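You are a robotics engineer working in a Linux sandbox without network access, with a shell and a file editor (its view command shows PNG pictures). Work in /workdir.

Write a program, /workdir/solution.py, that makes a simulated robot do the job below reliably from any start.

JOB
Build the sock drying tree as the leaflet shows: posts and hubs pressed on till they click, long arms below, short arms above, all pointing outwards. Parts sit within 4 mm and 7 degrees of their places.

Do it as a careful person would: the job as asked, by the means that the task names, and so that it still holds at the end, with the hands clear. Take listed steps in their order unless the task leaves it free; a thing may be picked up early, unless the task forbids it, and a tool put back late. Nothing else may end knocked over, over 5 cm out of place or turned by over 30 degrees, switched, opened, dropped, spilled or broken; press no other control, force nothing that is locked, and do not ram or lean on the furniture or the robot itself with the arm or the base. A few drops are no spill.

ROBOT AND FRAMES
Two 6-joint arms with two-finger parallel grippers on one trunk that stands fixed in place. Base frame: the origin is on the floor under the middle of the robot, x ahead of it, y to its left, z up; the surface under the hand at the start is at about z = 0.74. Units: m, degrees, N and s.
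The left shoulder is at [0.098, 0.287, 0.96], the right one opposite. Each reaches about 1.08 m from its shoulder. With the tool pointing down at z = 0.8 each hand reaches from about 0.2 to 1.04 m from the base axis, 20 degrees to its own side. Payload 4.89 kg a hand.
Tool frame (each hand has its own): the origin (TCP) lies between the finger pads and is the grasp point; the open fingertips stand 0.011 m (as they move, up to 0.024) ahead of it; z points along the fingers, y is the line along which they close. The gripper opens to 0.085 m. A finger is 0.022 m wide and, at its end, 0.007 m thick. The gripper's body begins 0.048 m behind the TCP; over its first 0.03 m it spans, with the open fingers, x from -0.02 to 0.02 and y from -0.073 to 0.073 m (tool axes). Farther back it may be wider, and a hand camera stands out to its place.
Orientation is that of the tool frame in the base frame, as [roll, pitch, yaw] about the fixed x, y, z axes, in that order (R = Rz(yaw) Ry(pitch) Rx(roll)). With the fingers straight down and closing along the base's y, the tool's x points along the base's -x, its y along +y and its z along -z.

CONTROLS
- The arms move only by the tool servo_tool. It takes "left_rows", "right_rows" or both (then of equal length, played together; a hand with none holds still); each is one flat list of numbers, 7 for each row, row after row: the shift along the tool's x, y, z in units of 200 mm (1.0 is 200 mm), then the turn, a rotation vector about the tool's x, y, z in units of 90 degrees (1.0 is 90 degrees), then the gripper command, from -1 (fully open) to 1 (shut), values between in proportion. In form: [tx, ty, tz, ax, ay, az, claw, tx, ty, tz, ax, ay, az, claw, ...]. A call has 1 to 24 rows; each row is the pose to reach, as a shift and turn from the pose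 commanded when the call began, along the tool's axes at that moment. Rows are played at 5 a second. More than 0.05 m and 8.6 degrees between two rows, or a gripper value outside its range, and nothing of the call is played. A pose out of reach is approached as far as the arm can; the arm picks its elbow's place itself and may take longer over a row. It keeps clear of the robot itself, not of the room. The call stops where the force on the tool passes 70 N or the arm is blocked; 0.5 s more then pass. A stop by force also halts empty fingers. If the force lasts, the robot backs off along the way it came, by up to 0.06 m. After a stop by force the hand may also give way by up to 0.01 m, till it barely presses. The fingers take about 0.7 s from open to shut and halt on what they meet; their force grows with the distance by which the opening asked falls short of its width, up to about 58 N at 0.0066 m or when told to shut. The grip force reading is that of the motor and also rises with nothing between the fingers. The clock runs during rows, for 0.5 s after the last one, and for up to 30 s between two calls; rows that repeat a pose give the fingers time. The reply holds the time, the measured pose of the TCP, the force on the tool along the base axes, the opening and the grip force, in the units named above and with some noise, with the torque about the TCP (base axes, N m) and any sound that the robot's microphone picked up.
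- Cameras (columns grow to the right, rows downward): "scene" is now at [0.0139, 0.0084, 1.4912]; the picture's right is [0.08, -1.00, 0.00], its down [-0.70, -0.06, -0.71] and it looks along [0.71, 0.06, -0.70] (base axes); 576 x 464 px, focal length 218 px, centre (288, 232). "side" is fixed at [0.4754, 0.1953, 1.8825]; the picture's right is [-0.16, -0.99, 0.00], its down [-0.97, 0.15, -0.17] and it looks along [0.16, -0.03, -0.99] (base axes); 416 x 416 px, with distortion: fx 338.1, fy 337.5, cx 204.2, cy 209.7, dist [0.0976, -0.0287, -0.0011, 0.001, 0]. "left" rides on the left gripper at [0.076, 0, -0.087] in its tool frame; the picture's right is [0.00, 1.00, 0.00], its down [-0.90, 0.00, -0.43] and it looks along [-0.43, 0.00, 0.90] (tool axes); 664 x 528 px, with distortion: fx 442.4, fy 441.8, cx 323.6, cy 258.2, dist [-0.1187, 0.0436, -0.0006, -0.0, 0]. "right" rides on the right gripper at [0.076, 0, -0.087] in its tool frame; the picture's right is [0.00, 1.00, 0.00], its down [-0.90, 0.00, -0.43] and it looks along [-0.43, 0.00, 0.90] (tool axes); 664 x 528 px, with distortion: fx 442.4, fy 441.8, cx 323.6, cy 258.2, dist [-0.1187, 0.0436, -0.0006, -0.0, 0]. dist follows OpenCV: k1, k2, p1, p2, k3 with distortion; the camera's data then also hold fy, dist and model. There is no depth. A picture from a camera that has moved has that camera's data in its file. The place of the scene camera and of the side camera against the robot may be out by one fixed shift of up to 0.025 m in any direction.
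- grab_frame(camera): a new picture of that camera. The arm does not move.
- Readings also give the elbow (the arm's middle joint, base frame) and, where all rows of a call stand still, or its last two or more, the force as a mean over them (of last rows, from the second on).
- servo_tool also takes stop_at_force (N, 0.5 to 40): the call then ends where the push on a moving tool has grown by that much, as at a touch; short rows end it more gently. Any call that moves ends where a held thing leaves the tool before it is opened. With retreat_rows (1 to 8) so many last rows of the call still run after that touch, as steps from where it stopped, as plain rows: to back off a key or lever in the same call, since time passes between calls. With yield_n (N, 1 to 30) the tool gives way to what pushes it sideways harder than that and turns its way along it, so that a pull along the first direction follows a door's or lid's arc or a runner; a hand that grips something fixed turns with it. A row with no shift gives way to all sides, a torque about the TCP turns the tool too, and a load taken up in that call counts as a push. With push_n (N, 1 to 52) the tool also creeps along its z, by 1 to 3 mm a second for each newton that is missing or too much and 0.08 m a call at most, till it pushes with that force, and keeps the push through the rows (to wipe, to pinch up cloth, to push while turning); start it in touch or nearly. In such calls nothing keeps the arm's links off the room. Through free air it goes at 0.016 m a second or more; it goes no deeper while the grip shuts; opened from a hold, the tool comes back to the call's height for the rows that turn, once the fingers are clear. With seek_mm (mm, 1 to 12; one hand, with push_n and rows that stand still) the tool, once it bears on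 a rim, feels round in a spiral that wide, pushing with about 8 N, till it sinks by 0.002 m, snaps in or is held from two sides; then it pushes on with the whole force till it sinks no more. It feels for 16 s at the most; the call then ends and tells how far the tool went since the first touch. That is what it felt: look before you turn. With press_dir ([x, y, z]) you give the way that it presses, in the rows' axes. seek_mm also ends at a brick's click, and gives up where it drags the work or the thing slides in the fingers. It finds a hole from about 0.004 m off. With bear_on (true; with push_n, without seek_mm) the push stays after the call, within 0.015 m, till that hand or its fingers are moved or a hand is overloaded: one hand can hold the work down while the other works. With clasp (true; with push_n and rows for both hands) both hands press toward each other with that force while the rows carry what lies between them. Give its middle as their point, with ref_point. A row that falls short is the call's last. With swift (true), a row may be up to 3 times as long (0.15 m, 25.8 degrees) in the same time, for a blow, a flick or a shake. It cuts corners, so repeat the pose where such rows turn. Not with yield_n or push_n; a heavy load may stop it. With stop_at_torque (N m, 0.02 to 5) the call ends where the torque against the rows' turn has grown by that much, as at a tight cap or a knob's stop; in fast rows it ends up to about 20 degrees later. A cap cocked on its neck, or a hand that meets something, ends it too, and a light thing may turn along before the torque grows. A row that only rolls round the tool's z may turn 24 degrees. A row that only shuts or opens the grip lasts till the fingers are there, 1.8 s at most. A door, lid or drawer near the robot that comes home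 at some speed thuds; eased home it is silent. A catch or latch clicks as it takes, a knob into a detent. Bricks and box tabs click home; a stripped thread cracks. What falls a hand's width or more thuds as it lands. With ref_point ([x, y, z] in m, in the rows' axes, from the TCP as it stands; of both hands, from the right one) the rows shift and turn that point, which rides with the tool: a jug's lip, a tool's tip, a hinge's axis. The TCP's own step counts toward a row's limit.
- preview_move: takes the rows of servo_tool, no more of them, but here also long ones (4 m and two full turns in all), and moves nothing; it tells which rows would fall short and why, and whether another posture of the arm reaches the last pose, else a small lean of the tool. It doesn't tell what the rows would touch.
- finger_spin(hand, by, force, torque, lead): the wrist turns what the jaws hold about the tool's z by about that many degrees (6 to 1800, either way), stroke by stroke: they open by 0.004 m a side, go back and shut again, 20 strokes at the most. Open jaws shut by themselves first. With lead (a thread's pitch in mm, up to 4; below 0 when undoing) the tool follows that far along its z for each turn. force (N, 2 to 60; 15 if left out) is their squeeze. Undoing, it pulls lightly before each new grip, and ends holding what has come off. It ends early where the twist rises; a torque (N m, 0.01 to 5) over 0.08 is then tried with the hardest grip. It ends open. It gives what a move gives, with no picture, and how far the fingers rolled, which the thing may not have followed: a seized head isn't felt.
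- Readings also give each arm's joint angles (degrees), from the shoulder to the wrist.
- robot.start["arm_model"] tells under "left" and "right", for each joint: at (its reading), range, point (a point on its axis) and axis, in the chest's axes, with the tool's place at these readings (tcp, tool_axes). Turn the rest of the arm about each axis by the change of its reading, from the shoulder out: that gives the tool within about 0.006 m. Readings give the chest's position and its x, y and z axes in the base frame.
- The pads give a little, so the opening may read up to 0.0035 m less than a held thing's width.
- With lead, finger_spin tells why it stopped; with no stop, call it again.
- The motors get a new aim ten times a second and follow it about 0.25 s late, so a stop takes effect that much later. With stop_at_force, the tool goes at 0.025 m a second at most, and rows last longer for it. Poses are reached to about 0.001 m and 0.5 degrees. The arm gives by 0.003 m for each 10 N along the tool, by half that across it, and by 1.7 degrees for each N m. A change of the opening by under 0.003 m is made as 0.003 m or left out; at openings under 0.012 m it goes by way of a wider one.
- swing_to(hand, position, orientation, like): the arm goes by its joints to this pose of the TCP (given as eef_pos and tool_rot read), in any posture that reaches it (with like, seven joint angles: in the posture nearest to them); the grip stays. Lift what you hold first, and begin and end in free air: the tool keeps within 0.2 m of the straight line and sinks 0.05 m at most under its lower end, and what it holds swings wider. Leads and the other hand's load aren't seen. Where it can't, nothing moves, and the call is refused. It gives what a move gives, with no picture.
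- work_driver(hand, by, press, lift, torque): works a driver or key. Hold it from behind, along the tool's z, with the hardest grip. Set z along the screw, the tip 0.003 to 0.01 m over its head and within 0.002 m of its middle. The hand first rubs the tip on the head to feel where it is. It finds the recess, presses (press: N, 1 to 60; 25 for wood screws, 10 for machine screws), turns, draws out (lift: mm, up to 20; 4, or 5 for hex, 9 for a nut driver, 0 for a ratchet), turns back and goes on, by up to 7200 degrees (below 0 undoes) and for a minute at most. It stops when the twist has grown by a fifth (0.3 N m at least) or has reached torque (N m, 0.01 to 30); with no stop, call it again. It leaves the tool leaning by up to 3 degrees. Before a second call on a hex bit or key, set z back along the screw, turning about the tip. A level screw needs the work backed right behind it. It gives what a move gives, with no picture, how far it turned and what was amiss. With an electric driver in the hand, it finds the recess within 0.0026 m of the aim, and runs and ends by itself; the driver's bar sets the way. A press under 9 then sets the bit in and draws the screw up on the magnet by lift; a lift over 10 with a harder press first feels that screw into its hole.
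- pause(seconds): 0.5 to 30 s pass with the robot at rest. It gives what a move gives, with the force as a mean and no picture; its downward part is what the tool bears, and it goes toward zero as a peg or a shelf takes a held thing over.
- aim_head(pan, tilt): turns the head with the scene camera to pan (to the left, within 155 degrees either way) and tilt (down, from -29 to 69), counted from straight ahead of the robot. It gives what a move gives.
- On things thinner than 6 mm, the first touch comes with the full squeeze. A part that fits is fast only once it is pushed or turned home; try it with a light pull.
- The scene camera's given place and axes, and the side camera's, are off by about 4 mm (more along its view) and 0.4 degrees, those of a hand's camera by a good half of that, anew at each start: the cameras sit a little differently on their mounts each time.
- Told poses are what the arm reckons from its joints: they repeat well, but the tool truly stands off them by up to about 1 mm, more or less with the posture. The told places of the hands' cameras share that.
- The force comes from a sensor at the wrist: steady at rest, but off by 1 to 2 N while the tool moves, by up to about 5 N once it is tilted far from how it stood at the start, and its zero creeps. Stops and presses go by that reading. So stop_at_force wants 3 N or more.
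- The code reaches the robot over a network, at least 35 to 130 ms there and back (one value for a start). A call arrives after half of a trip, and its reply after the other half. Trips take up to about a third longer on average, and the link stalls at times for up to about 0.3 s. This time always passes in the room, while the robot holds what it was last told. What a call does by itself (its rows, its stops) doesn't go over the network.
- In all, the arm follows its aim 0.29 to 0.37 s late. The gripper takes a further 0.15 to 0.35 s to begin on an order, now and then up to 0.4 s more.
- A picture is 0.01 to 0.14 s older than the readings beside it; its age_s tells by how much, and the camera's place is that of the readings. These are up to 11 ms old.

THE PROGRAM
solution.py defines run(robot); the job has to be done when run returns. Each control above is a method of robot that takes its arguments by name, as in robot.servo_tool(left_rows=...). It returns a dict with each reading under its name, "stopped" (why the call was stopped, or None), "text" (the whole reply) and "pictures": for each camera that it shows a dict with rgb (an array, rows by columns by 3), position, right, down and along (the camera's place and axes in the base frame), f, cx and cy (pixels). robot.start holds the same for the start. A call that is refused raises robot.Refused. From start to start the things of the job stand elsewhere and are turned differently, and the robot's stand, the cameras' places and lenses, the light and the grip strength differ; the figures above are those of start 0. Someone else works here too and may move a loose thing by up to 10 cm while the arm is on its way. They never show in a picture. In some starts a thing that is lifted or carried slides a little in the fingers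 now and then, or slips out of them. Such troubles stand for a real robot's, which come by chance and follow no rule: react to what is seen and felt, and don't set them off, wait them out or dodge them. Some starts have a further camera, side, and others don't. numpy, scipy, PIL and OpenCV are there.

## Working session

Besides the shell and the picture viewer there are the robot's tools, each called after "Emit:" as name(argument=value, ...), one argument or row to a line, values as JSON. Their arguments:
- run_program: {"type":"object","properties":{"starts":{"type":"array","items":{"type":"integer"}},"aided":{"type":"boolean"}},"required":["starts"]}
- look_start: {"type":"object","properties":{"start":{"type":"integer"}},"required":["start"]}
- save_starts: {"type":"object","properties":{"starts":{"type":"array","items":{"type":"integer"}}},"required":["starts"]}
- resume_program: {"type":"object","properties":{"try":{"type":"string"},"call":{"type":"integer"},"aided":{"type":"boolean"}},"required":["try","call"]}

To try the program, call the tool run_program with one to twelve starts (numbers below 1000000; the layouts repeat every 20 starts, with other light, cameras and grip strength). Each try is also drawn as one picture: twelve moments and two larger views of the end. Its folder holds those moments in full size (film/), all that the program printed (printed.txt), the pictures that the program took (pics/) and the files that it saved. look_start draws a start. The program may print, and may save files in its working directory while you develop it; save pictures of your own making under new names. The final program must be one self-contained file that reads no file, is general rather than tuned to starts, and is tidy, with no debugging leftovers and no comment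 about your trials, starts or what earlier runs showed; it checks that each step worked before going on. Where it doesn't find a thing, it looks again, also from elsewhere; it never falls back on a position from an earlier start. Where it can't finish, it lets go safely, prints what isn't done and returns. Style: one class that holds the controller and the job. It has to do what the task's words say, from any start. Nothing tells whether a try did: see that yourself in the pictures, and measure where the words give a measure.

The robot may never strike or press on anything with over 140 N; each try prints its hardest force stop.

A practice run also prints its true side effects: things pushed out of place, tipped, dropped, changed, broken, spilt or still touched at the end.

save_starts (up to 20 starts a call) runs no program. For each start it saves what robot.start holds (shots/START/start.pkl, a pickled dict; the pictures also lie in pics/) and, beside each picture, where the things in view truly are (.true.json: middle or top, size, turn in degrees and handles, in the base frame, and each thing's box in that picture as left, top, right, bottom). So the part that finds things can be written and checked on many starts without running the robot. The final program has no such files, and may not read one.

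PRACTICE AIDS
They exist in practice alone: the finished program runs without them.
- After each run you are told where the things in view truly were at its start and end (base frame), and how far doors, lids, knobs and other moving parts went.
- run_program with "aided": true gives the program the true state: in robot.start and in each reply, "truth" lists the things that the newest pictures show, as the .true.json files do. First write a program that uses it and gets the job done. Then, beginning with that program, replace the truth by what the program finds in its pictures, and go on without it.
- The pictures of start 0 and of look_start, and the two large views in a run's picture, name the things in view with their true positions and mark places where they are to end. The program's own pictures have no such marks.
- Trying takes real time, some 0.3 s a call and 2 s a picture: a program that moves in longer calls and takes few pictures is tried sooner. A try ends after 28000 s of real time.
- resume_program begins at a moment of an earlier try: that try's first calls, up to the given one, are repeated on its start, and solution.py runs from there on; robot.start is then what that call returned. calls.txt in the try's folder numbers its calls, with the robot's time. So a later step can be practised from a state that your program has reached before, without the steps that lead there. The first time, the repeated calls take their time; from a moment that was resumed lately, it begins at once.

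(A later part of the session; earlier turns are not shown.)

View /workdir/view/a.png

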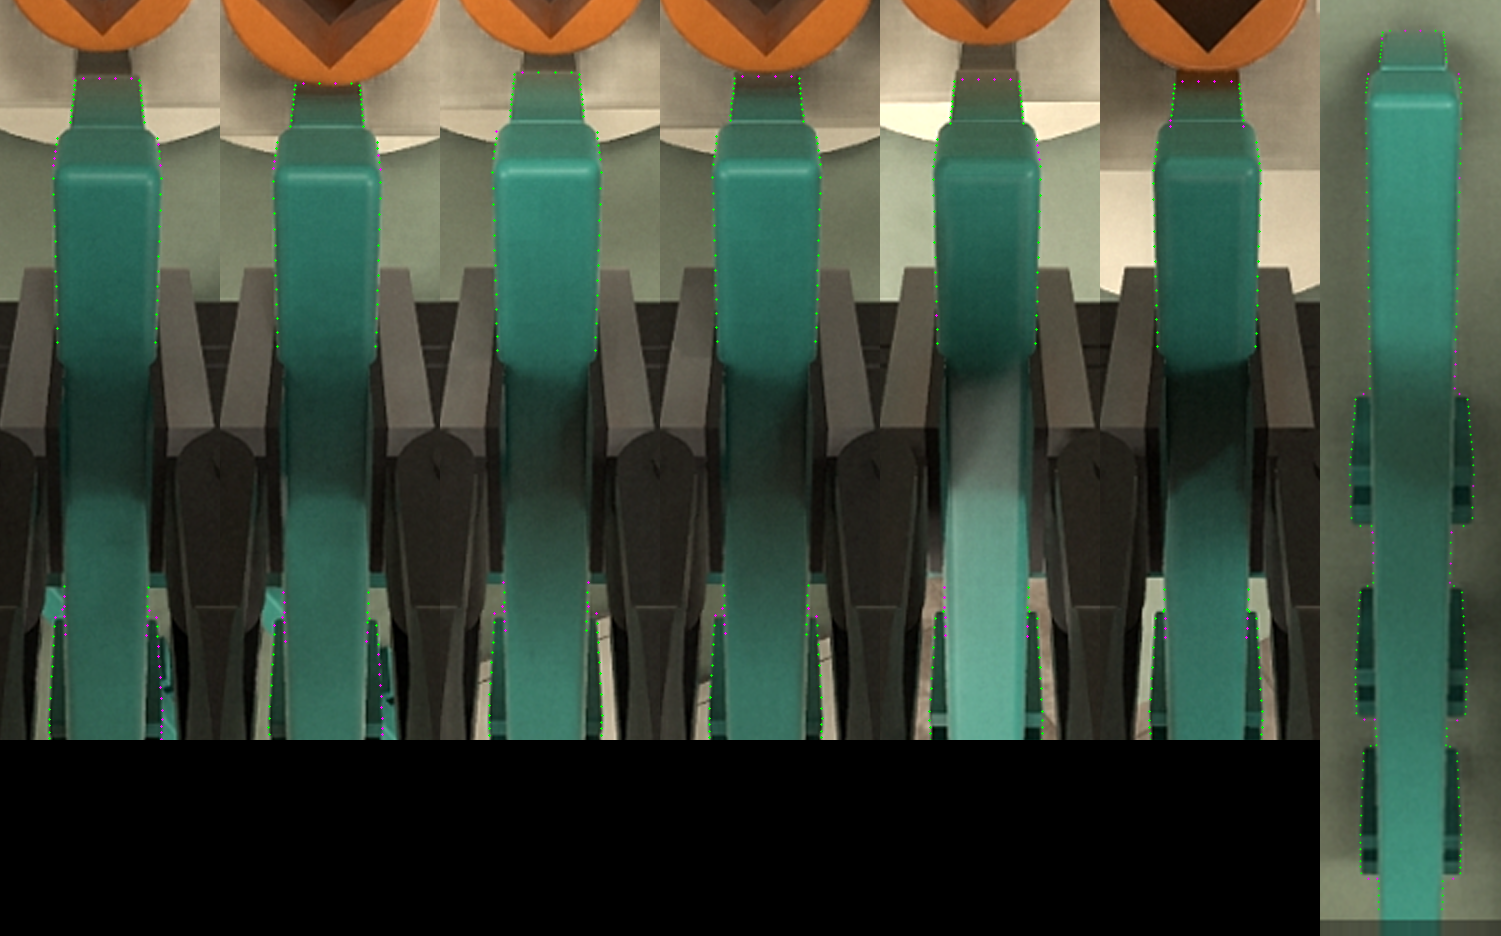

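```bash
cd /workdir; ls; ls dev dev/src; wc -l dev/src/*; cat dev/build.sh; cat dev/wrap.py; cat dev/x_dev.py
```

```text
__pycache__
dev
pics
runs
shots
solution.py
start0
view
dev:
base.py
build.sh
c1.py
common.py
draw.py
e1.py
e2.py
e3.py
e4.py
e5.py
k1.py
lay.py
layouts.txt
m1.py
m2.py
m3.py
m4.py
meas.py
rl.py
src
t1.py
t2.py
t3.py
t4.py
t5.py
vt.py
wrap.py
x_dev.py
x_survey.py
zoom.py

dev/src:
p1_shapes.py
p2_vision.py
p3_space.py
p4_job.py
p5_robot.py
p6_plan.py
p7_steps.py
  180 dev/src/p1_shapes.py
  330 dev/src/p2_vision.py
  136 dev/src/p3_space.py
   94 dev/src/p4_job.py
  288 dev/src/p5_robot.py
  126 dev/src/p6_plan.py
  153 dev/src/p7_steps.py
 1307 total
#!/bin/bash
# build.sh [extra dev files]
cd /workdir; cat dev/src/p[1-9]*.py "$@" > solution.py; python -m py_compile solution.py


# ======== DEV WRAPPER ========
import pickle as _pk, time as _time, traceback as _tb
class _Proxy:
    def __init__(s, robot):
        s._r = robot; s.start = robot.start; s.Refused = robot.Refused; s.n = 0; s.log = []; s.t = 0; s.truth=robot.start.get('truth')
        s._keep('start', {}, robot.start)
    def _keep(s, name, kw, r):
        q = dict(r)
        if q.get('pictures'):
            q['pictures'] = {k: {**p, 'rgb': cv2.imencode('.png', p['rgb'])[1]} for k, p in q['pictures'].items()}
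        with open('log.pkl', 'ab') as f: _pk.dump((s.n, name, kw, q), f)
    def __getattr__(s, name):
        def call(**kw):
            s.n += 1
            r = getattr(s._r, name)(**kw)
            s._keep(name, kw, r); s.t = r.get('time', s.t)
            if r.get('truth'): s.truth=r['truth']
            if r.get('stopped') or r.get('heard'):
                print(f'  [{s.n} t={s.t}] stopped={(r.get("stopped") or "")[:110]} heard={r.get("heard")}')
            return r
        return call
def _ps(p): return np.r_[p[:3,3]*1000,Rotation.from_matrix(p[:3,:3]).as_euler('xyz',degrees=True)].round(1).tolist()
class Dev(TreeBuilder):
    def __setattr__(s, k, v):
        object.__setattr__(s, k, v)
        if k == 'dbg' and isinstance(v, tuple):
            what, name, r = v
            if isinstance(r, Record):
                p = r.pose
                if what == 'load':
                    h = next(h for h in s.loads if s.loads[h].name == name); p = inverse(s.tools[h]) @ r.pose @ inverse(s.loads[h].grip)
                print(f'  [{s.robot.n}] {what} {name} {_ps(p)} sc {r.score:.2f} f {r.found:.2f} v {r.in_sight:.2f}', _ps(r.seat) if what == 'calibrate' else '')
            else:
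                print(f'  [{s.robot.n}] {what} {name} {r*1000:.1f}')
    def pick(s, hand, name, grasp):
        print(f'[{s.robot.n} t={s.robot.t}] pick', hand, name, grasp); return super().pick(hand, name, grasp)
def run(robot):
    b = Dev(_Proxy(robot)); t = _time.time(); err = ''
    try: b.build()
    except Exception as e: err = repr(e); print(_tb.format_exc()[-900:])
    print((' '*99+'\n')*20); print('real', round(_time.time() - t), 'sim', b.robot.t, 'built', len(b.tree) - 1, err)
```

```bash
cd /workdir; cat dev/src/p1_shapes.py dev/src/p2_vision.py
```

```text
"""Builds the sock drying tree of the leaflet with a two-armed robot.

Order of work: foot, thick post, middle hub, four long arms, thin post, knob hub, four short arms.
Every part has a shape made of convex solids.  The hand cameras find the parts by fitting these
shapes to their pictures, and the same shapes keep the hands' routes clear.  Poses are 4 x 4
matrices in the base frame, lengths are metres and angles degrees unless a name says otherwise.
"""
from functools import lru_cache
from itertools import product
from types import SimpleNamespace as Record

import cv2
import numpy as np
from scipy import ndimage
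from scipy.optimize import linear_sum_assignment
from scipy.spatial import ConvexHull
from scipy.spatial.distance import cdist
from scipy.spatial.transform import Rotation

MM = 0.001
TABLE = 0.74
HANDS = ("left", "right")
FULL_OPENING = 0.085


# ---------------------------------------------------------------------------------------------
# Poses
# ---------------------------------------------------------------------------------------------

def frame(x=0.0, y=0.0, z=0.0, roll=0.0, pitch=0.0, yaw=0.0):
    pose = np.eye(4)
    pose[:3, :3] = Rotation.from_euler("xyz", [roll, pitch, yaw], degrees=True).as_matrix()
    pose[:3, 3] = x, y, z
    return pose


def twist(values):
    """The pose given by a shift and a rotation vector in radians."""
    pose = np.eye(4)
    pose[:3, :3] = cv2.Rodrigues(np.array(values[3:], float))[0]
    pose[:3, 3] = values[:3]
    return pose


def inverse(pose):
    return np.linalg.inv(pose)


def apply(pose, points):
    return np.asarray(points) @ pose[:3, :3].T + pose[:3, 3]


def shifted(pose, x=0.0, y=0.0, z=0.0):
    """The pose moved along the base axes."""
    result = pose.copy()
    result[:3, 3] += x, y, z
    return result


def unit(vectors):
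    return vectors / np.maximum(np.linalg.norm(vectors, axis=-1, keepdims=True), 1e-12)


def yaw_of(pose):
    return np.degrees(np.arctan2(pose[1, 0], pose[0, 0]))


def distance(a, b):
    return np.linalg.norm(a[:3, 3] - b[:3, 3])


def angle(a, b):
    cosine = (np.trace(a[:3, :3].T @ b[:3, :3]) - 1) / 2
    return np.degrees(np.arccos(np.clip(cosine, -1, 1)))


DOWN = frame(pitch=180)


# ---------------------------------------------------------------------------------------------
# Shapes (drawn in millimetres)
# ---------------------------------------------------------------------------------------------

def edge_samples(start, end, normal_a, normal_b):
    """Points along an edge: place, direction and the normals of the faces that meet there."""
    count = max(1, round(np.linalg.norm(end - start) / (2 * MM)))
    places = start + np.outer((np.arange(count) + 0.5) / count, end - start)
    return np.stack(np.broadcast_arrays(places, unit(end - start), normal_a, normal_b), axis=1)


def solid(paint, corners, rounding=0.0, holes=(), is_round=False):
    """A convex body with rounded edges; holes are squares (x, y, half width, yaw) in its top."""
    corners = np.array(corners, float) * MM
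    middle, half = (corners.max(0) + corners.min(0)) / 2, np.ptp(corners, axis=0) / 2
    core = middle + (corners - middle) * (1 - rounding * MM / half)
    hull = ConvexHull(core)
    normals = hull.equations[:, :3]
    edges = [edge_samples(*core[np.delete(hull.simplices[i], k)], normals[i], normals[j])
             for i, neighbours in enumerate(hull.neighbors) for k, j in enumerate(neighbours)
             if j > i and normals[i] @ normals[j] < 0.99999]
    rims = [np.zeros((0, 4, 3))]
    for (x, y, size, yaw), side in product(holes, range(0, 360, 90)):
        place = frame(x * MM, y * MM, corners[:, 2].max(), yaw=yaw + side)
        ends = apply(place, np.array([[size, 1 - size, 0], [size, size - 1, 0]]) * MM)
        rims.append(edge_samples(*ends, place[:3, 2], -place[:3, 0]))
    planes = np.unique(hull.equations.round(7), axis=0) - [0, 0, 0, rounding * MM]
    return Record(paint=paint, pose=np.eye(4), corners=corners, middle=middle, half=half,
                  is_round=is_round, rounding=rounding * MM, planes=planes,
                  edges=np.concatenate(edges), rims=np.concatenate(rims))


def box(paint, xs, ys, zs, rounding=0.0, holes=()):
    return solid(paint, list(product(xs, ys, zs)), rounding, holes)


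def square(paint, profile):
    """A body of square section; the profile lists (half width, height)."""
    return solid(paint, [(x, y, z) for size, z in profile for x in (-size, size) for y in (-size, size)])


def turned(paint, profile, rounding=0.0, holes=(), sides=32):
    """A round body; the profile lists (radius, height)."""
    angles = np.arange(sides) * 2 * np.pi / sides
    spread = 1 + (np.pi / sides) ** 2 / 3
    corners = [(r * spread * np.cos(a), r * spread * np.sin(a), z) for r, z in profile for a in angles]
    return solid(paint, corners, rounding, holes, is_round=True)


def placed(shape, pose):
    return [Record(**{**vars(body), "pose": pose @ body.pose}) for body in shape]


def arm_shape(paint, length, clips):
    """The origin is on the peg's axis, level with the ends of the clips; x points outwards."""
    return ([box(paint, (-4.5, length), (-6, 6), (22, 34), 1.0),
             square(paint, [(3.5, 2), (4.5, 4), (4.5, 22)])]
            + [box(paint, (length - 18 - 45 * k, length - 6 - 45 * k), (-10, 10), (0, 22), 0.5)
               for k in range(clips)])


def post_shape(band, half):
    return [square("wood", [(half, 30), (half, 96), (half - 1.5, 100)]),
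            square(band, [(half - 1.5, 0), (half, 4), (half, 30)])]


HOLE_RADIUS = 21.5
HUB_BODY = box("white", (-29.5, 29.5), (-29.5, 29.5), (0, 26), 2.0,
               [(x * HOLE_RADIUS, y * HOLE_RADIUS, 4.75, 0) for x, y in ((1, 0), (0, 1), (-1, 0), (0, -1))])
SHAPES = {
    "foot": [turned("white", [(86, 0), (86, 12), (16, 22)], sides=48),
             turned("teal", [(16.2, 22), (16.2, 42)], 0.5, [(0, 0, 9.8, 0)])],
    "thick post": post_shape("teal", 9.5),
    "middle hub": [HUB_BODY, turned("orange", [(13.5, 26), (13.5, 46)], 0.5, [(0, 0, 7.8, 45)])],
    "long arm": arm_shape("teal", 170, 3),
    "thin post": post_shape("orange", 7.5),
    "knob hub": [HUB_BODY, turned("black", [(9, 32), (12.2, 42), (12.2, 49), (11, 51.3), (9, 52)]),
                 turned("black", [(12, 26), (9, 32)])],
    "short arm": arm_shape("orange", 120, 2),
    "holder": [box("wood", (-60, 60), (-25, 25), (0, 24), 1.5)],
}
IN_HOLDER = {"thick post": frame(-32 * MM), "thin post": frame(32 * MM)}


def gripper_shape(opening):
    """The fingers and the palm as the hand's camera sees them, in the tool frame."""
    gap, tip = opening / 2 / MM, fingertip(opening) / MM
    links = [(7, [(gap + 5, tip - 7), (gap + 13, tip - 7), (gap + 24, tip - 46), (gap + 5, tip - 46)]),
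             (15, [(gap + 20, tip - 48), (gap + 33, tip - 45), (74, -68), (70, -85), (45, -85)]),
             (19, [(gap + 1, tip - 44), (gap + 12, tip - 40), (gap + 24, tip - 46), (30, -85), (6, -85)])]
    shape = [box("black", (-14, 14), (-42, 42), (-90, -48))]
    for side in (-1, 1):
        shape.append(box("black", (-11.5, 11.5), (side * gap, side * (gap + 8)), (tip - 39, tip - 1)))
        shape += [solid("black", [(x, side * y, z) for x in (-half, half) for y, z in outline]) for half, outline in links]
    return shape


def fingertip(opening):
    """How far the fingertips stand ahead of the TCP; they swing on links 57 mm long."""
    return np.sqrt(0.057 ** 2 - (opening / 2 - 0.006) ** 2) - 0.033


# ---------------------------------------------------------------------------------------------
# Pictures
# ---------------------------------------------------------------------------------------------

PAINTS = ("teal", "orange", "wood", "white", "black")


def ramp(values, low, high):
    return np.clip((values - low) / (high - low), 0, 1)


def paint_maps(rgb, table):
    """How much each pixel looks like each paint, judged against the colour of the table top."""
    logs = np.log(np.maximum(cv2.GaussianBlur(rgb, (0, 0), 1.0), 0) + 4)
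    relative = logs - np.log(table + 4).astype(np.float32)
    red, blue = relative[..., 0] - relative[..., 1], relative[..., 2] - relative[..., 1]
    light, warm = relative.mean(axis=2), red - blue
    maps = {"teal": ramp(-red, 0.15, 0.45), "orange": ramp(warm, 0.75, 0.95)}
    maps["wood"] = ramp(warm, 0.25, 0.45) - maps["orange"]
    neutral = (1 - ramp(warm, 0.25, 0.45)) * ramp(red + blue / 2 + 0.2 * np.maximum(light, 0), 0.05, 0.12)
    maps["white"] = neutral * ramp(light, -0.55, -0.3)
    maps["black"] = neutral - maps["white"]
    maps["table"] = np.clip(1 - sum(maps.values()), 0, 1) * ramp(light, -1.0, -0.6)
    return maps


@lru_cache(maxsize=4)
def lens_maps(width, height, fx, fy, cx, cy, distortion, border):
    real = np.array([[fx, 0, cx], [0, fy, cy], [0, 0, 1]])
    ideal = np.array([[fx, 0, cx + border], [0, fx, cy + border], [0, 0, 1]])
    size = (width + 2 * border, height + 2 * border)
    columns, rows = cv2.initUndistortRectifyMap(real, np.array(distortion), None, ideal, size, cv2.CV_32FC1)
    return columns, rows, (columns > 1) & (columns < width - 2) & (rows > 1) & (rows < height - 2)


def told_pose(picture):
    """The camera's pose as the robot gives it."""
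    pose = frame(*picture["position"])
    pose[:3, :3] = Rotation.from_matrix(np.array([picture[k] for k in ("right", "down", "along")]).T).as_matrix()
    return pose


def pinhole_view(picture, pose, border=24):
    """The picture freed of distortion."""
    height, width = picture["rgb"].shape[:2]
    columns, rows, framed = lens_maps(width, height, picture["f"], picture.get("fy", picture["f"]), picture["cx"],
                                      picture["cy"], tuple(picture.get("dist", np.zeros(5))), border)
    rgb = cv2.remap(picture["rgb"], columns, rows, cv2.INTER_CUBIC, borderMode=cv2.BORDER_REPLICATE)
    return Record(rgb=rgb.astype(np.float32), framed=framed, usable=framed, pose=pose, f=picture["f"],
                  centre=np.array([picture["cx"], picture["cy"]]) + border)


def without(view, shape):
    """The view with the pixels that the shape covers left out."""
    return Record(**{**vars(view), "usable": view.usable & (render(view, shape) == 0)})


def table_colour(view):
    """The median of the pixels that have the table's pale green, or None if there are few."""
    pixels = cv2.blur(view.rgb, (5, 5))[view.usable][::7]
    logs = np.log(np.maximum(pixels, 0) + 4)
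    greenness = logs[:, 1] - (logs[:, 0] + logs[:, 2]) / 2
    chosen = (greenness > 0.07) & (greenness < 0.25) & (pixels[:, 1] > 60) & (np.abs(logs[:, 0] - logs[:, 2]) < 0.3)
    return np.median(pixels[chosen], axis=0) if chosen.mean() > 0.1 else None


def project(view, points, pose=None):
    pose = view.pose if pose is None else pose
    local = (np.asarray(points) - pose[:3, 3]) @ pose[:3, :3]
    return view.centre + view.f * local[..., :2] / np.maximum(local[..., 2:], 0.005)


def on_level(view, pixels, height):
    """Where the pixels' rays meet the level plane at that height."""
    pixels = np.asarray(pixels, float)
    rays = np.concatenate([(pixels - view.centre) / view.f, np.ones_like(pixels[..., :1])], -1) @ view.pose[:3, :3].T
    return view.pose[:3, 3] + rays * (height - view.pose[2, 3]) / np.minimum(rays[..., 2:], -0.01)


def sample(image, pixels):
    if not pixels.size:
        return np.zeros(pixels.shape[:2])
    return cv2.remap(np.asarray(image, np.float32), np.ascontiguousarray(pixels, np.float32), None, cv2.INTER_LINEAR)


def fill(image, pixels, value):
    outline = np.clip(pixels * 16, -2e5, 2e5).round().astype(np.int32)
    cv2.fillConvexPoly(image, cv2.convexHull(outline), value, shift=4)


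def render(view, shape, others=()):
    """A picture that holds the number of each paint, from one on; the others' numbers are negative."""
    image = np.zeros(view.usable.shape, np.int16)
    bodies = [(body, 1) for body in shape] + [(body, -1) for body in others]
    eye, along = view.pose[:3, 3], view.pose[:3, 2]
    for body, sign in sorted(bodies, key=lambda item: -np.linalg.norm(apply(item[0].pose, item[0].middle) - eye)):
        corners = apply(body.pose, body.corners)
        if ((corners - eye) @ along).max() > 0.02:
            fill(image, project(view, corners), sign * (PAINTS.index(body.paint) + 1))
    return image


def grown(mask, size):
    return cv2.dilate(mask.astype(np.uint8), np.ones((size, size))) > 0


def crossing(body, eye, points):
    """Where the rays from the eye enter the body, as a share of the way to the points."""
    back = inverse(body.pose)
    start = apply(back, eye)
    outside = body.planes[:, :3] @ start + body.planes[:, 3]
    rate = (apply(back, points) - start) @ body.planes[:, :3].T
    share = -outside / np.where(np.abs(rate) < 1e-12, 1e-12, rate)
    enter = np.where(rate < 0, share, 0).max(axis=1)
    leave = np.where(rate >= 0, share, np.inf).min(axis=1)
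    return np.where(enter < leave, enter, np.inf)


def ray_gap(eye, points, place):
    """How far the rays from the eye through the points pass from the place."""
    return np.linalg.norm(np.cross(unit(points - eye), place - eye), axis=1)


def visible_edges(view, shape, others):
    """Points on the shape's outlines and hole rims that the camera can see.

    glance says how flatly the face beside each point is seen; such faces mirror their surroundings.
    """
    eye = view.pose[:3, 3]
    pieces = []
    for number, body in enumerate(shape):
        local_eye = apply(inverse(body.pose), eye)
        for is_rim, samples in enumerate((body.edges, body.rims)):
            place, along, normal_a, normal_b = samples.transpose(1, 0, 2)
            sight = unit(local_eye - place)
            facing_a, facing_b = (normal_a * sight).sum(1), (normal_b * sight).sum(1)
            outward = unit(np.cross(along, sight))
            outward *= np.sign((outward * (normal_b if is_rim else normal_a + normal_b)).sum(1))[:, None]
            shown = (facing_a > 0 if is_rim else facing_a * facing_b < 0) & (np.abs((sight * along).sum(1)) < 0.985)
            place = apply(body.pose, place + outward * body.rounding * (not is_rim))
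            labels = np.tile([number, PAINTS.index(body.paint), is_rim], (len(place), 1))
            pieces.append(np.column_stack([place, outward @ body.pose[:3, :3].T, along @ body.pose[:3, :3].T,
                                           1 - np.maximum(facing_a, facing_b), labels])[shown])
    rows = np.concatenate(pieces)
    rows = rows[sample(~grown(~view.usable, 5), project(view, rows[None, :, :3]))[0] > 0.99]
    place, outward, along, glance = rows[:, :3], rows[:, 3:6], rows[:, 6:9], rows[:, 9]
    owner, paint, is_rim = rows[:, 10:].astype(int).T
    shown = np.ones(len(rows), bool)
    for number, body in enumerate(shape + others if len(rows) else []):
        if ray_gap(eye, place, apply(body.pose, body.middle)).min() < np.linalg.norm(body.half) + MM:
            inner, outer = (crossing(body, eye, place + side * outward * 0.7 * MM) for side in (-1, 1))
            blends_in = (paint == PAINTS.index(body.paint)) & (is_rim == 0) & (outer < 1.3)
            shown &= (owner == number) | (np.minimum(inner, outer) > 0.99) & ~blends_in
    return Record(place=place[shown], outward=outward[shown], along=along[shown], glance=glance[shown],
                  paint=paint[shown], is_rim=is_rim[shown] == 1)


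def match_edges(view, edges, reach):
    """Looks across each edge point, up to reach pixels each way, for the edge in the picture."""
    pixels = project(view, edges.place)
    along = unit(project(view, edges.place + 0.1 * MM * edges.along) - pixels)
    across = along[:, ::-1] * [1, -1]
    across *= np.sign(((project(view, edges.place + 0.1 * MM * edges.outward) - pixels) * across).sum(1))[:, None]
    steps = np.arange(-2 * round(reach) - 2, 2 * round(reach) + 3) / 2

    def profile(image, offset):
        line = pixels[:, None] + (steps + offset)[None, :, None] * across[:, None]
        return sum(sample(image, line + k * along[:, None]) for k in (-1, 0, 1)) / 3

    change = profile(view.rgb, 0.75) - profile(view.rgb, -0.75)
    strength = np.linalg.norm(change, axis=2)
    weight = np.zeros_like(strength)
    for number in np.unique(edges.paint):
        inside, outside = (profile(view.paints[PAINTS[number]], offset) for offset in (-2, 2))
        contrast = 1 - outside * (0.4 if PAINTS[number] in ("white", "wood") else 0.9)
        contrast = np.where(edges.is_rim[:, None], np.where(change.sum(2) < 0, 1, 0.3), contrast)
        inside = np.maximum(inside, 0.05 + 0.45 * ramp(edges.glance, 0.4, 0.6)[:, None])
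        weight = np.where((edges.paint == number)[:, None], inside * contrast, weight)
    peak = np.zeros(strength.shape, bool)
    peak[:, 1:-1] = (strength[:, 1:-1] >= strength[:, :-2]) & (strength[:, 1:-1] > strength[:, 2:])
    score = peak * np.sqrt(np.maximum(strength - 5, 0)) * weight
    best = np.clip((score * np.exp(-0.5 * (steps / reach) ** 2)).argmax(axis=1), 1, len(steps) - 2)
    before, at, after = (strength[np.arange(len(best)), best + k] for k in (-1, 0, 1))
    offset = steps[best] + 0.25 * np.clip((before - after) / np.minimum(before - 2 * at + after, -1e-6), -1, 1)
    return Record(pixels=pixels + offset[:, None] * across, across=across, offset=offset,
                  weight=ramp(score[np.arange(len(best)), best], 0.5, 4.0))


def fit(views, shape, guess, spread, others=(), reaches=(8, 5, 3, 2), pivot=np.eye(4), mount_spread=()):
    """Fits the shape's pose to the edges in the views.

    spread says how far the guess may be off: in mm along and degrees about the axes of the pivot,
    a frame in the shape.  With mount_spread the camera's seat on the hand is fitted as well.
    Gives the pose, that seat, and the share of the expected edges that were found in place.
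    """
    scale = np.array([*spread, *mount_spread]) * np.tile([MM] * 3 + [np.pi / 180] * 3, 1 + bool(mount_spread))
    values, base, back = np.zeros(len(scale) + 1), guess @ pivot, inverse(pivot)
    cameras, found = [view.pose for view in views], np.zeros(0)

    def poses(values):
        moves = values[:-1] * scale
        return base @ twist(moves[:6]) @ back, twist(moves[6:]) if mount_spread else np.eye(4)

    def misfit(values):
        pose, seat = poses(values)
        halo = 0.3 * values[-1]
        return np.concatenate([((project(view, apply(pose, points), camera @ seat) - match.pixels)
                                * match.across).sum(1) + halo for view, camera, points, match in matches])

    for reach in reaches:
        pose, seat = poses(values)
        matches = []
        for view, camera in zip(views, cameras):
            view = Record(**{**vars(view), "pose": camera @ seat})
            edges = visible_edges(view, placed(shape, pose), list(others))
            if len(edges.place):
                matches.append((view, camera, apply(inverse(pose), edges.place), match_edges(view, edges, reach)))
        if not matches:
            break
        weight = np.concatenate([match.weight for *_, match in matches])
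        for _ in range(5):
            error = misfit(values)
            slope = np.stack([misfit(values + step) - error for step in 0.01 * np.eye(len(values))], 1) / 0.01
            trust = 0.5 * weight / (1 + (error / (0.25 * reach)) ** 2)
            values = values - np.linalg.solve(slope.T @ (trust[:, None] * slope) + np.eye(len(values)),
                                              slope.T @ (trust * error) + values)
        found = (np.abs(misfit(values)) < 1.0) & (weight > 0.2)
    pose, seat = poses(values)
    return Record(pose=pose, seat=seat, found=found.sum() / max(len(found), 20), halo=0.3 * values[-1])


def agreement(view, shape, others=()):
    """Gives how well the picture's paints fill the shape and end at it, and how much of it is in sight."""
    whole, labels = render(view, shape) > 0, render(view, shape, others)
    inside = (labels > 0) & view.usable
    if inside.sum() < 30:
        return 0.0, 0.0
    around = grown(inside, 11) & ~grown(whole, 3) & view.usable
    scores, weights = [], []
    for number in np.unique(labels[inside]):
        paint, area, rim = view.paints[PAINTS[number - 1]], inside & (labels == number), around & (labels != -number)
        scores.append(paint[area].mean() - 0.4 * paint[rim].sum() / max(rim.sum(), 30))
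        weights.append(np.sqrt(area.sum()))
    corners = project(view, np.concatenate([apply(body.pose, body.corners) for body in shape]))
    score = np.exp(np.average(np.log(np.maximum(scores, 0.02)), weights=weights))
    return score, sample(view.framed, corners[None]).mean() * inside.sum() / whole.sum()


def best_matches(view, free_paints, shape, postures, seed, size):
    """Slides pictures of the shape in each posture over the seed pixel; gives the poses that match best.

    size is the shape's width in pixels; the work is done at a scale that makes it about 60.
    """
    scale = min(1.0, 60 / size)
    small = Record(pose=view.pose, f=view.f * scale, centre=(view.centre - seed) * scale + 80, usable=np.ones((160, 160)))
    warp = np.column_stack([scale * np.eye(2), 80 - scale * seed])
    known = cv2.warpAffine(view.usable.astype(np.float32), warp, (160, 160))
    paints = {number: cv2.warpAffine(cv2.GaussianBlur(free_paints[paint], (0, 0), 0.4 / scale), warp, (160, 160))
              for number, paint in enumerate(PAINTS, 1) if any(body.paint == paint for body in shape)}
    level = TABLE + 0.02
    matches = []
    for posture in postures:
        pose = frame(*on_level(view, seed, level)[:2], TABLE) @ posture
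        labels = render(small, placed(shape, pose))
        left, top, width, height = cv2.boundingRect(grown(labels, 5).astype(np.uint8))
        labels = labels[top:top + height, left:left + width]
        rim = grown(labels, 5) & (labels == 0)
        score, total = 0, 1e-9
        for number in set(paints) & set(np.unique(labels)):
            area = labels == number
            kernel = (area / area.sum() - 0.7 * rim / max(rim.sum(), 1)).astype(np.float32)
            score += np.sqrt(area.sum()) * cv2.matchTemplate(paints[number] + 0.4 * (1 - known), kernel, cv2.TM_CCORR)
            total += np.sqrt(area.sum())
        if np.ndim(score):
            rows, columns = np.nonzero(grown(labels, 3))
            rows, columns = np.clip(80 - rows, 0, score.shape[0] - 1), np.clip(80 - columns, 0, score.shape[1] - 1)
            best = score[rows, columns].argmax()
            shift = np.array([columns[best] - left, rows[best] - top]) / scale
            move = on_level(view, seed + shift, level) - on_level(view, seed, level)
            matches.append((score[rows[best], columns[best]] / total, shifted(pose, *move)))
    matches.sort(key=lambda match: -match[0])
    chosen = []
    for score, pose in matches:
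        if score > max(0.25, matches[0][0] - 0.15) and all(angle(pose, other) > 25 for other in chosen):
            chosen.append(pose)
    return chosen[:5]


def examine(views, shape, guess, spread, others=(), **options):
    """Fits the shape and rates the result in the last view."""
    result = fit(views, shape, guess, spread, others, **options)
    result.score, result.in_sight = agreement(views[-1], placed(shape, result.pose), others)
    result.is_good = result.score > 0.5 and result.found > 0.45 and result.in_sight > 0.25
    result.merit = result.score + result.found
    return result


def detect(view, shape, postures, others, area):
    """All the places in the view, and in that area of the map, where the shape rests in one of the postures."""
    others, results = list(others), []
    width = np.linalg.norm(np.ptp(np.concatenate([apply(body.pose, body.corners) for body in shape]), axis=0))
    places = on_level(view, np.indices(view.usable.shape[::-1]).T, TABLE + 0.02)
    sizes = width * view.f / np.linalg.norm(places - view.pose[:3, 3], axis=2)

    def unexplained():
        labels = render(view, others)
        return {paint: view.paints[paint] * (view.usable & ~grown(labels == number, 5))
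                for number, paint in enumerate(PAINTS, 1)}

    paints = unexplained()
    blobs = cv2.GaussianBlur(paints[shape[0].paint], (0, 0), 0.003 * sizes.max() / width)
    _, labels, boxes, _ = cv2.connectedComponentsWithStats((blobs > 0.5).astype(np.uint8))
    extent = boxes[:, 2:4].max(axis=1)[labels] / sizes
    untried = (blobs > 0.5) & (extent > 0.3) & (extent < 2.5) & map_value(area, places)
    for _ in range(12):
        if not untried.any():
            break
        seed = np.array(cv2.minMaxLoc(cv2.blur(blobs, (15, 15)) * untried)[3])
        size = sizes[seed[1], seed[0]]
        fits = [examine([view], shape, guess, (8, 8, 0.3, 0.2, 0.2, 8), others, reaches=(size / 16, 5, 3, 2))
                for guess in best_matches(view, paints, shape, postures, seed, size)]
        best = max(fits, key=lambda result: result.merit, default=None)
        if best and best.is_good:
            results.append(best)
            others += placed(shape, best.pose)
            paints = unexplained()
            untried &= ~grown(render(view, placed(shape, best.pose)), 11)
        untried &= cv2.circle(np.ones(untried.shape, np.uint8), seed.tolist(), round(size / 2.5), 0, -1) > 0
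    return results
```

```bash
cd /workdir; cat dev/src/p3_space.py dev/src/p4_job.py
```

```text
# ---------------------------------------------------------------------------------------------
# Reach and clearance
# ---------------------------------------------------------------------------------------------

SIDES = {"left": 1, "right": -1}
ARM_BASES = {hand: np.array([0.06, 0.42 * side, 0.96]) for hand, side in SIDES.items()}
UPPER_ARM, FOREARM = 0.425, 0.392
TALLEST = 0.27
MAP_CELL, MAP_CORNER, MAP_SIZE = 0.01, np.array([0.2, -0.95, TABLE]), (110, 190)


def arm_posture(hand, tools):
    """For each tool pose: balls that cover wrist and forearm, and the room left to the joints' limits."""
    side, base = SIDES[hand], ARM_BASES[hand]
    wrist = tools[:, :3, 3] - 0.242 * tools[:, :3, 2]
    x, y, _ = (wrist - base).T
    heading = np.arctan2(y, x) + side * np.arcsin(0.134 / np.maximum(np.hypot(x, y), 0.14))
    across = np.stack([-np.sin(heading), np.cos(heading), np.zeros(len(tools))], 1)
    link = unit(np.cross(tools[:, :3, 2], across))
    bend = wrist - 0.1 * link
    forearm_end = bend + side * 0.134 * across
    span = np.linalg.norm(forearm_end - base, axis=1, keepdims=True)
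    outwards = (forearm_end - base) / span
    share = np.minimum((span ** 2 + UPPER_ARM ** 2 - FOREARM ** 2) / (2 * span), UPPER_ARM)
    elbow = base + share * outwards + np.sqrt(UPPER_ARM ** 2 - share ** 2) * np.cross(outwards, across)
    centres = [wrist, bend, (bend + forearm_end) / 2, forearm_end]
    centres += [forearm_end + k * (elbow - forearm_end) for k in (0.2, 0.4, 0.6, 0.8)]
    balls = np.dstack([np.stack(centres, 1), np.tile([0.06] * 4 + [0.05] * 4, (len(tools), 1))])
    roll = np.arccos(np.clip((tools[:, :3, 1] * np.cross(link, tools[:, :3, 2])).sum(1), -1, 1))
    lean = np.abs((tools[:, :3, 2] * across).sum(1))
    return balls, np.min([0.808 - span[:, 0], span[:, 0] - 0.22, (np.radians(172) - roll) / 10, (0.9 - lean) / 5], 0)


def hand_balls(opening):
    """Balls (x, y, z, radius) that cover the gripper and its camera, in the tool frame."""
    gap, tip = opening / 2 / MM, fingertip(opening) / MM
    finger = [(x, gap + 3.5, tip - 4.5, 4.5) for x in (-7, 0, 7)]
    finger += [(x, gap + 7, tip - z, 8) for x in (-4, 4) for z in (17, 30)]
    finger += [(0, gap + 16, tip - 47, 18), (0, 42 + gap / 4, -65, 22), (0, 20, -70, 23)]
    trunk = [(0, 0, z, 40) for z in (-105, -145, -185)] + [(-35, 0, -106, 26), (52, 0, -108, 20), (85, 0, -100, 22)]
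    return MM * np.array([(x, side * y, z, r) for x, y, z, r in finger for side in (-1, 1)] + trunk)


@lru_cache(maxsize=None)
def part_balls(kind):
    points = np.concatenate([body.edges[:, 0] for body in SHAPES[kind]])
    _, chosen = np.unique((points / (16 * MM if kind == "foot" else 8 * MM)).round(), axis=0, return_index=True)
    return np.column_stack([points[chosen], np.full(len(chosen), 2 * MM)])


def carried(balls, poses):
    """The balls at each of the poses."""
    result = np.tile(balls, (len(poses), 1, 1))
    result[..., :3] = balls[:, :3] @ poses[:, :3, :3].transpose(0, 2, 1) + poses[:, None, :3, 3]
    return result


def gaps(balls, bodies, horizon=0.04):
    """The distance from each ball to the nearest body, up to the horizon."""
    result = np.full(balls.shape[:-1], horizon)
    if not bodies:
        return result
    points, radii = balls[..., :3].reshape(-1, 3), balls[..., 3].ravel()
    poses, halves = np.array([body.pose for body in bodies]), np.array([body.half for body in bodies])
    middles = np.einsum("bij,bj->bi", poses[:, :3, :3], [body.middle for body in bodies]) + poses[:, :3, 3]
    ball, body = np.nonzero(cdist(points, middles) - np.linalg.norm(halves, axis=1) < radii[:, None] + horizon)
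    local = np.abs(np.einsum("nj,nji->ni", points[ball] - middles[body], poses[body, :3, :3]))
    is_round = np.array([body.is_round for body in bodies])[body]
    local[is_round, :2] = np.linalg.norm(local[is_round, :2], axis=1, keepdims=True) * [1, 0]
    beyond = local - halves[body]
    depth = np.linalg.norm(np.maximum(beyond, 0), axis=1) + np.minimum(beyond.max(axis=1), 0)
    np.minimum.at(result.reshape(-1), ball, depth - radii[ball])
    return result


def map_points():
    return np.dstack([*np.indices(MAP_SIZE), np.zeros(MAP_SIZE)]) * MAP_CELL + MAP_CORNER


def map_value(grid, points):
    """Looks the points up in a flat or a spatial map."""
    cells = (np.asarray(points)[..., :grid.ndim] - MAP_CORNER[:grid.ndim]) / MAP_CELL
    return ndimage.map_coordinates(grid, np.moveaxis(cells, -1, 0), order=int(grid.dtype != bool), mode="nearest")


def closed(region, radius):
    """The region with its holes filled, and its inlets up to twice that radius wide."""
    wider = ndimage.distance_transform_edt(~region) * MAP_CELL <= radius
    return ndimage.binary_fill_holes(region | (ndimage.distance_transform_edt(wider) * MAP_CELL > radius))


def free_space(table):
    """A spatial map of the distance to what may stand where no table top was seen.

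    Beside and behind the table that may rise steeply.  On the table it is taken to stand as the
    leaflet does, leaning back and with upright sides.
    """
    heights = np.full(MAP_SIZE, TALLEST)
    if table.any():
        outline = np.zeros(MAP_SIZE, np.uint8)
        fill(outline, np.argwhere(table)[:, ::-1], 1)
        standing = ndimage.binary_opening((outline > 0) & ~table, np.ones((5, 9)))
        depth = np.arange(MAP_SIZE[0])[:, None]
        front = ndimage.minimum_filter1d(np.where(standing, depth, MAP_SIZE[0]).min(axis=0), 13)
        cells = np.where(standing, depth - front + 1, ndimage.distance_transform_edt(outline == 0))
        heights = np.minimum(2 * MAP_CELL * cells, TALLEST)
        heights[:np.argwhere(table)[:, 0].min()] = 0
        heights[depth < outline.argmax(axis=0)] = 0
    return (ndimage.distance_transform_edt(np.arange(42) * MAP_CELL >= heights[..., None]) - 0.5) * MAP_CELL


def course_of(hand, tool):
    """Place, lean and roll of the tool, such that straight steps between two courses suit the wrist."""
    axis = np.cross([0, 0, -1], tool[:3, 2])
    lean = unit(axis) * np.arctan2(np.linalg.norm(axis), -tool[2, 2])
    x, y, _ = tool[:3, 3] - 0.242 * tool[:3, 2] - ARM_BASES[hand]
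    heading = np.arctan2(y, x) + SIDES[hand] * np.arcsin(0.134 / max(np.hypot(x, y), 0.14))
    roll = np.radians(yaw_of(inverse(twist([0, 0, 0, *lean])) @ tool @ DOWN))
    return np.array([*tool[:3, 3], *lean[:2], heading + (roll - heading + np.pi) % (2 * np.pi) - np.pi])


def tools_on(courses):
    zeros = np.zeros((len(courses), 1))
    lean = Rotation.from_rotvec(np.hstack([courses[:, 3:5], zeros]))
    roll = Rotation.from_rotvec(np.hstack([zeros, zeros, courses[:, 5:]]))
    tools = np.tile(np.eye(4), (len(courses), 1, 1))
    tools[:, :3, :3], tools[:, :3, 3] = (lean * roll).as_matrix() @ DOWN[:3, :3], courses[:, :3]
    return tools


def row_count(start, end):
    """How many rows at full speed lie between two courses."""
    step = end - start
    return max(np.linalg.norm(step[:3]) / 0.045, np.degrees(np.linalg.norm(step[3:5]) + abs(step[5])) / 8)


# ---------------------------------------------------------------------------------------------
# The tree, and the ways to hold its parts
# ---------------------------------------------------------------------------------------------

QUARTERS = [frame(yaw=yaw) for yaw in range(0, 360, 90)]

# The leaflet's steps: how many of each kind, the first seat in the foot's frame, and how deep it goes in.
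STEPS = {
    "thick post": Record(count=1, seat=frame(z=0.022), depth=0.020),
    "middle hub": Record(count=1, seat=frame(z=0.104), depth=0.018),
    "long arm": Record(count=4, seat=frame(HOLE_RADIUS * MM, 0, 0.108), depth=0.020),
    "thin post": Record(count=1, seat=frame(z=0.130, yaw=45), depth=0.020),
    "knob hub": Record(count=1, seat=frame(z=0.212, yaw=45), depth=0.018),
    "short arm": Record(count=4, seat=frame(yaw=45) @ frame(HOLE_RADIUS * MM, 0, 0.216), depth=0.020),
}


def names_of(kind):
    count = STEPS[kind].count if kind in STEPS else 1
    return [kind] if count == 1 else [f"{kind} {number + 1}" for number in range(count)]


def kind_of(name):
    return name.rstrip(" 1234")


def other_than(hand):
    return HANDS[1 - HANDS.index(hand)]


def joined(members):
    return [body for name, place in members.items() for body in placed(SHAPES[kind_of(name)], place)]


def postures(shape, may_lie):
    """The poses in which the shape may rest on a level top with its middle over the origin."""
    corners = np.concatenate([apply(body.pose, body.corners) for body in shape])
    size = np.ptp(corners, axis=0)
    is_square = abs(size[0] - size[1]) < MM
    result = []
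    for roll in (0, 90, 180, 270) if may_lie else (0,):
        turn = frame(roll=roll)
        low, high = apply(turn, corners).min(axis=0), apply(turn, corners).max(axis=0)
        rest = shifted(turn, *-(low + high)[:2] / 2, -low[2])
        yaws = range(0, 90 if is_square and roll % 180 == 0 else 360, 6 if size.max() > 0.09 else 10)
        result += [frame(yaw=yaw) @ rest for yaw in yaws if not (is_square and roll == 270)]
    return result


def grasps(opening, width, tools):
    """The ways to hold one kind of part: tool poses in its frame, each with a cost and whether it suits building."""
    return Record(opening=opening, width=width, tools=np.array([tool for tool, _, _ in tools]),
                  costs=np.array([cost for _, cost, _ in tools]), builds=np.array([builds for _, _, builds in tools]))


def all_round(height, leaning_height):
    return ([(turn @ frame(z=height) @ DOWN, 0.0, True) for turn in QUARTERS]
            + [(turn @ frame(z=leaning_height, pitch=lean) @ DOWN, 0.6, False) for turn in QUARTERS for lean in (-25,)])


def along_arm(places):
    return [(frame(x, 0, 0.035, pitch=lean) @ frame(yaw=yaw) @ DOWN, 0.3 * (x != places[0]) + 0.02 * abs(lean),
             (x, yaw, lean) == (places[0], 0, 0))
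            for x, yaw, lean in product(places, (0, 180), (0, -25, 25))]


GRASPS = {
    "foot": grasps(0.06, 0.026, all_round(0.050, 0.052)),
    "thick post": grasps(0.045, 0.019, all_round(0.087, 0.087)),
    "thin post": grasps(0.042, 0.015, all_round(0.087, 0.087)),
    "middle hub": grasps(FULL_OPENING, 0.059, all_round(0.028, 0.030)),
    "knob hub": grasps(FULL_OPENING, 0.059, all_round(0.028, 0.030)),
    "long arm": grasps(0.034, 0.012, along_arm((0.032, 0.0905))),
    "short arm": grasps(0.034, 0.012, along_arm((0.032, 0.0855))),
}
HOVER, CLOSE = 0.075, 0.04     # heights over a grasp from which the hand looks at the part
LIFT = 0.06                    # how far a part is raised straight up
MOVING_COST = 1.0              # the price of carrying a part to another spot, in the units of the grasps' costs
NO_WAY = 100.0


def seats(kind):
    return np.array([turn @ STEPS[kind].seat for turn in QUARTERS])


def tree_with(kinds):
    """The members of a tree that has all the parts of these kinds."""
    return {"foot": np.eye(4), **{name: seat for kind in kinds for name, seat in zip(names_of(kind), seats(kind))}}


def steps_before(kind):
    return list(STEPS)[:list(STEPS).index(kind)]
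```

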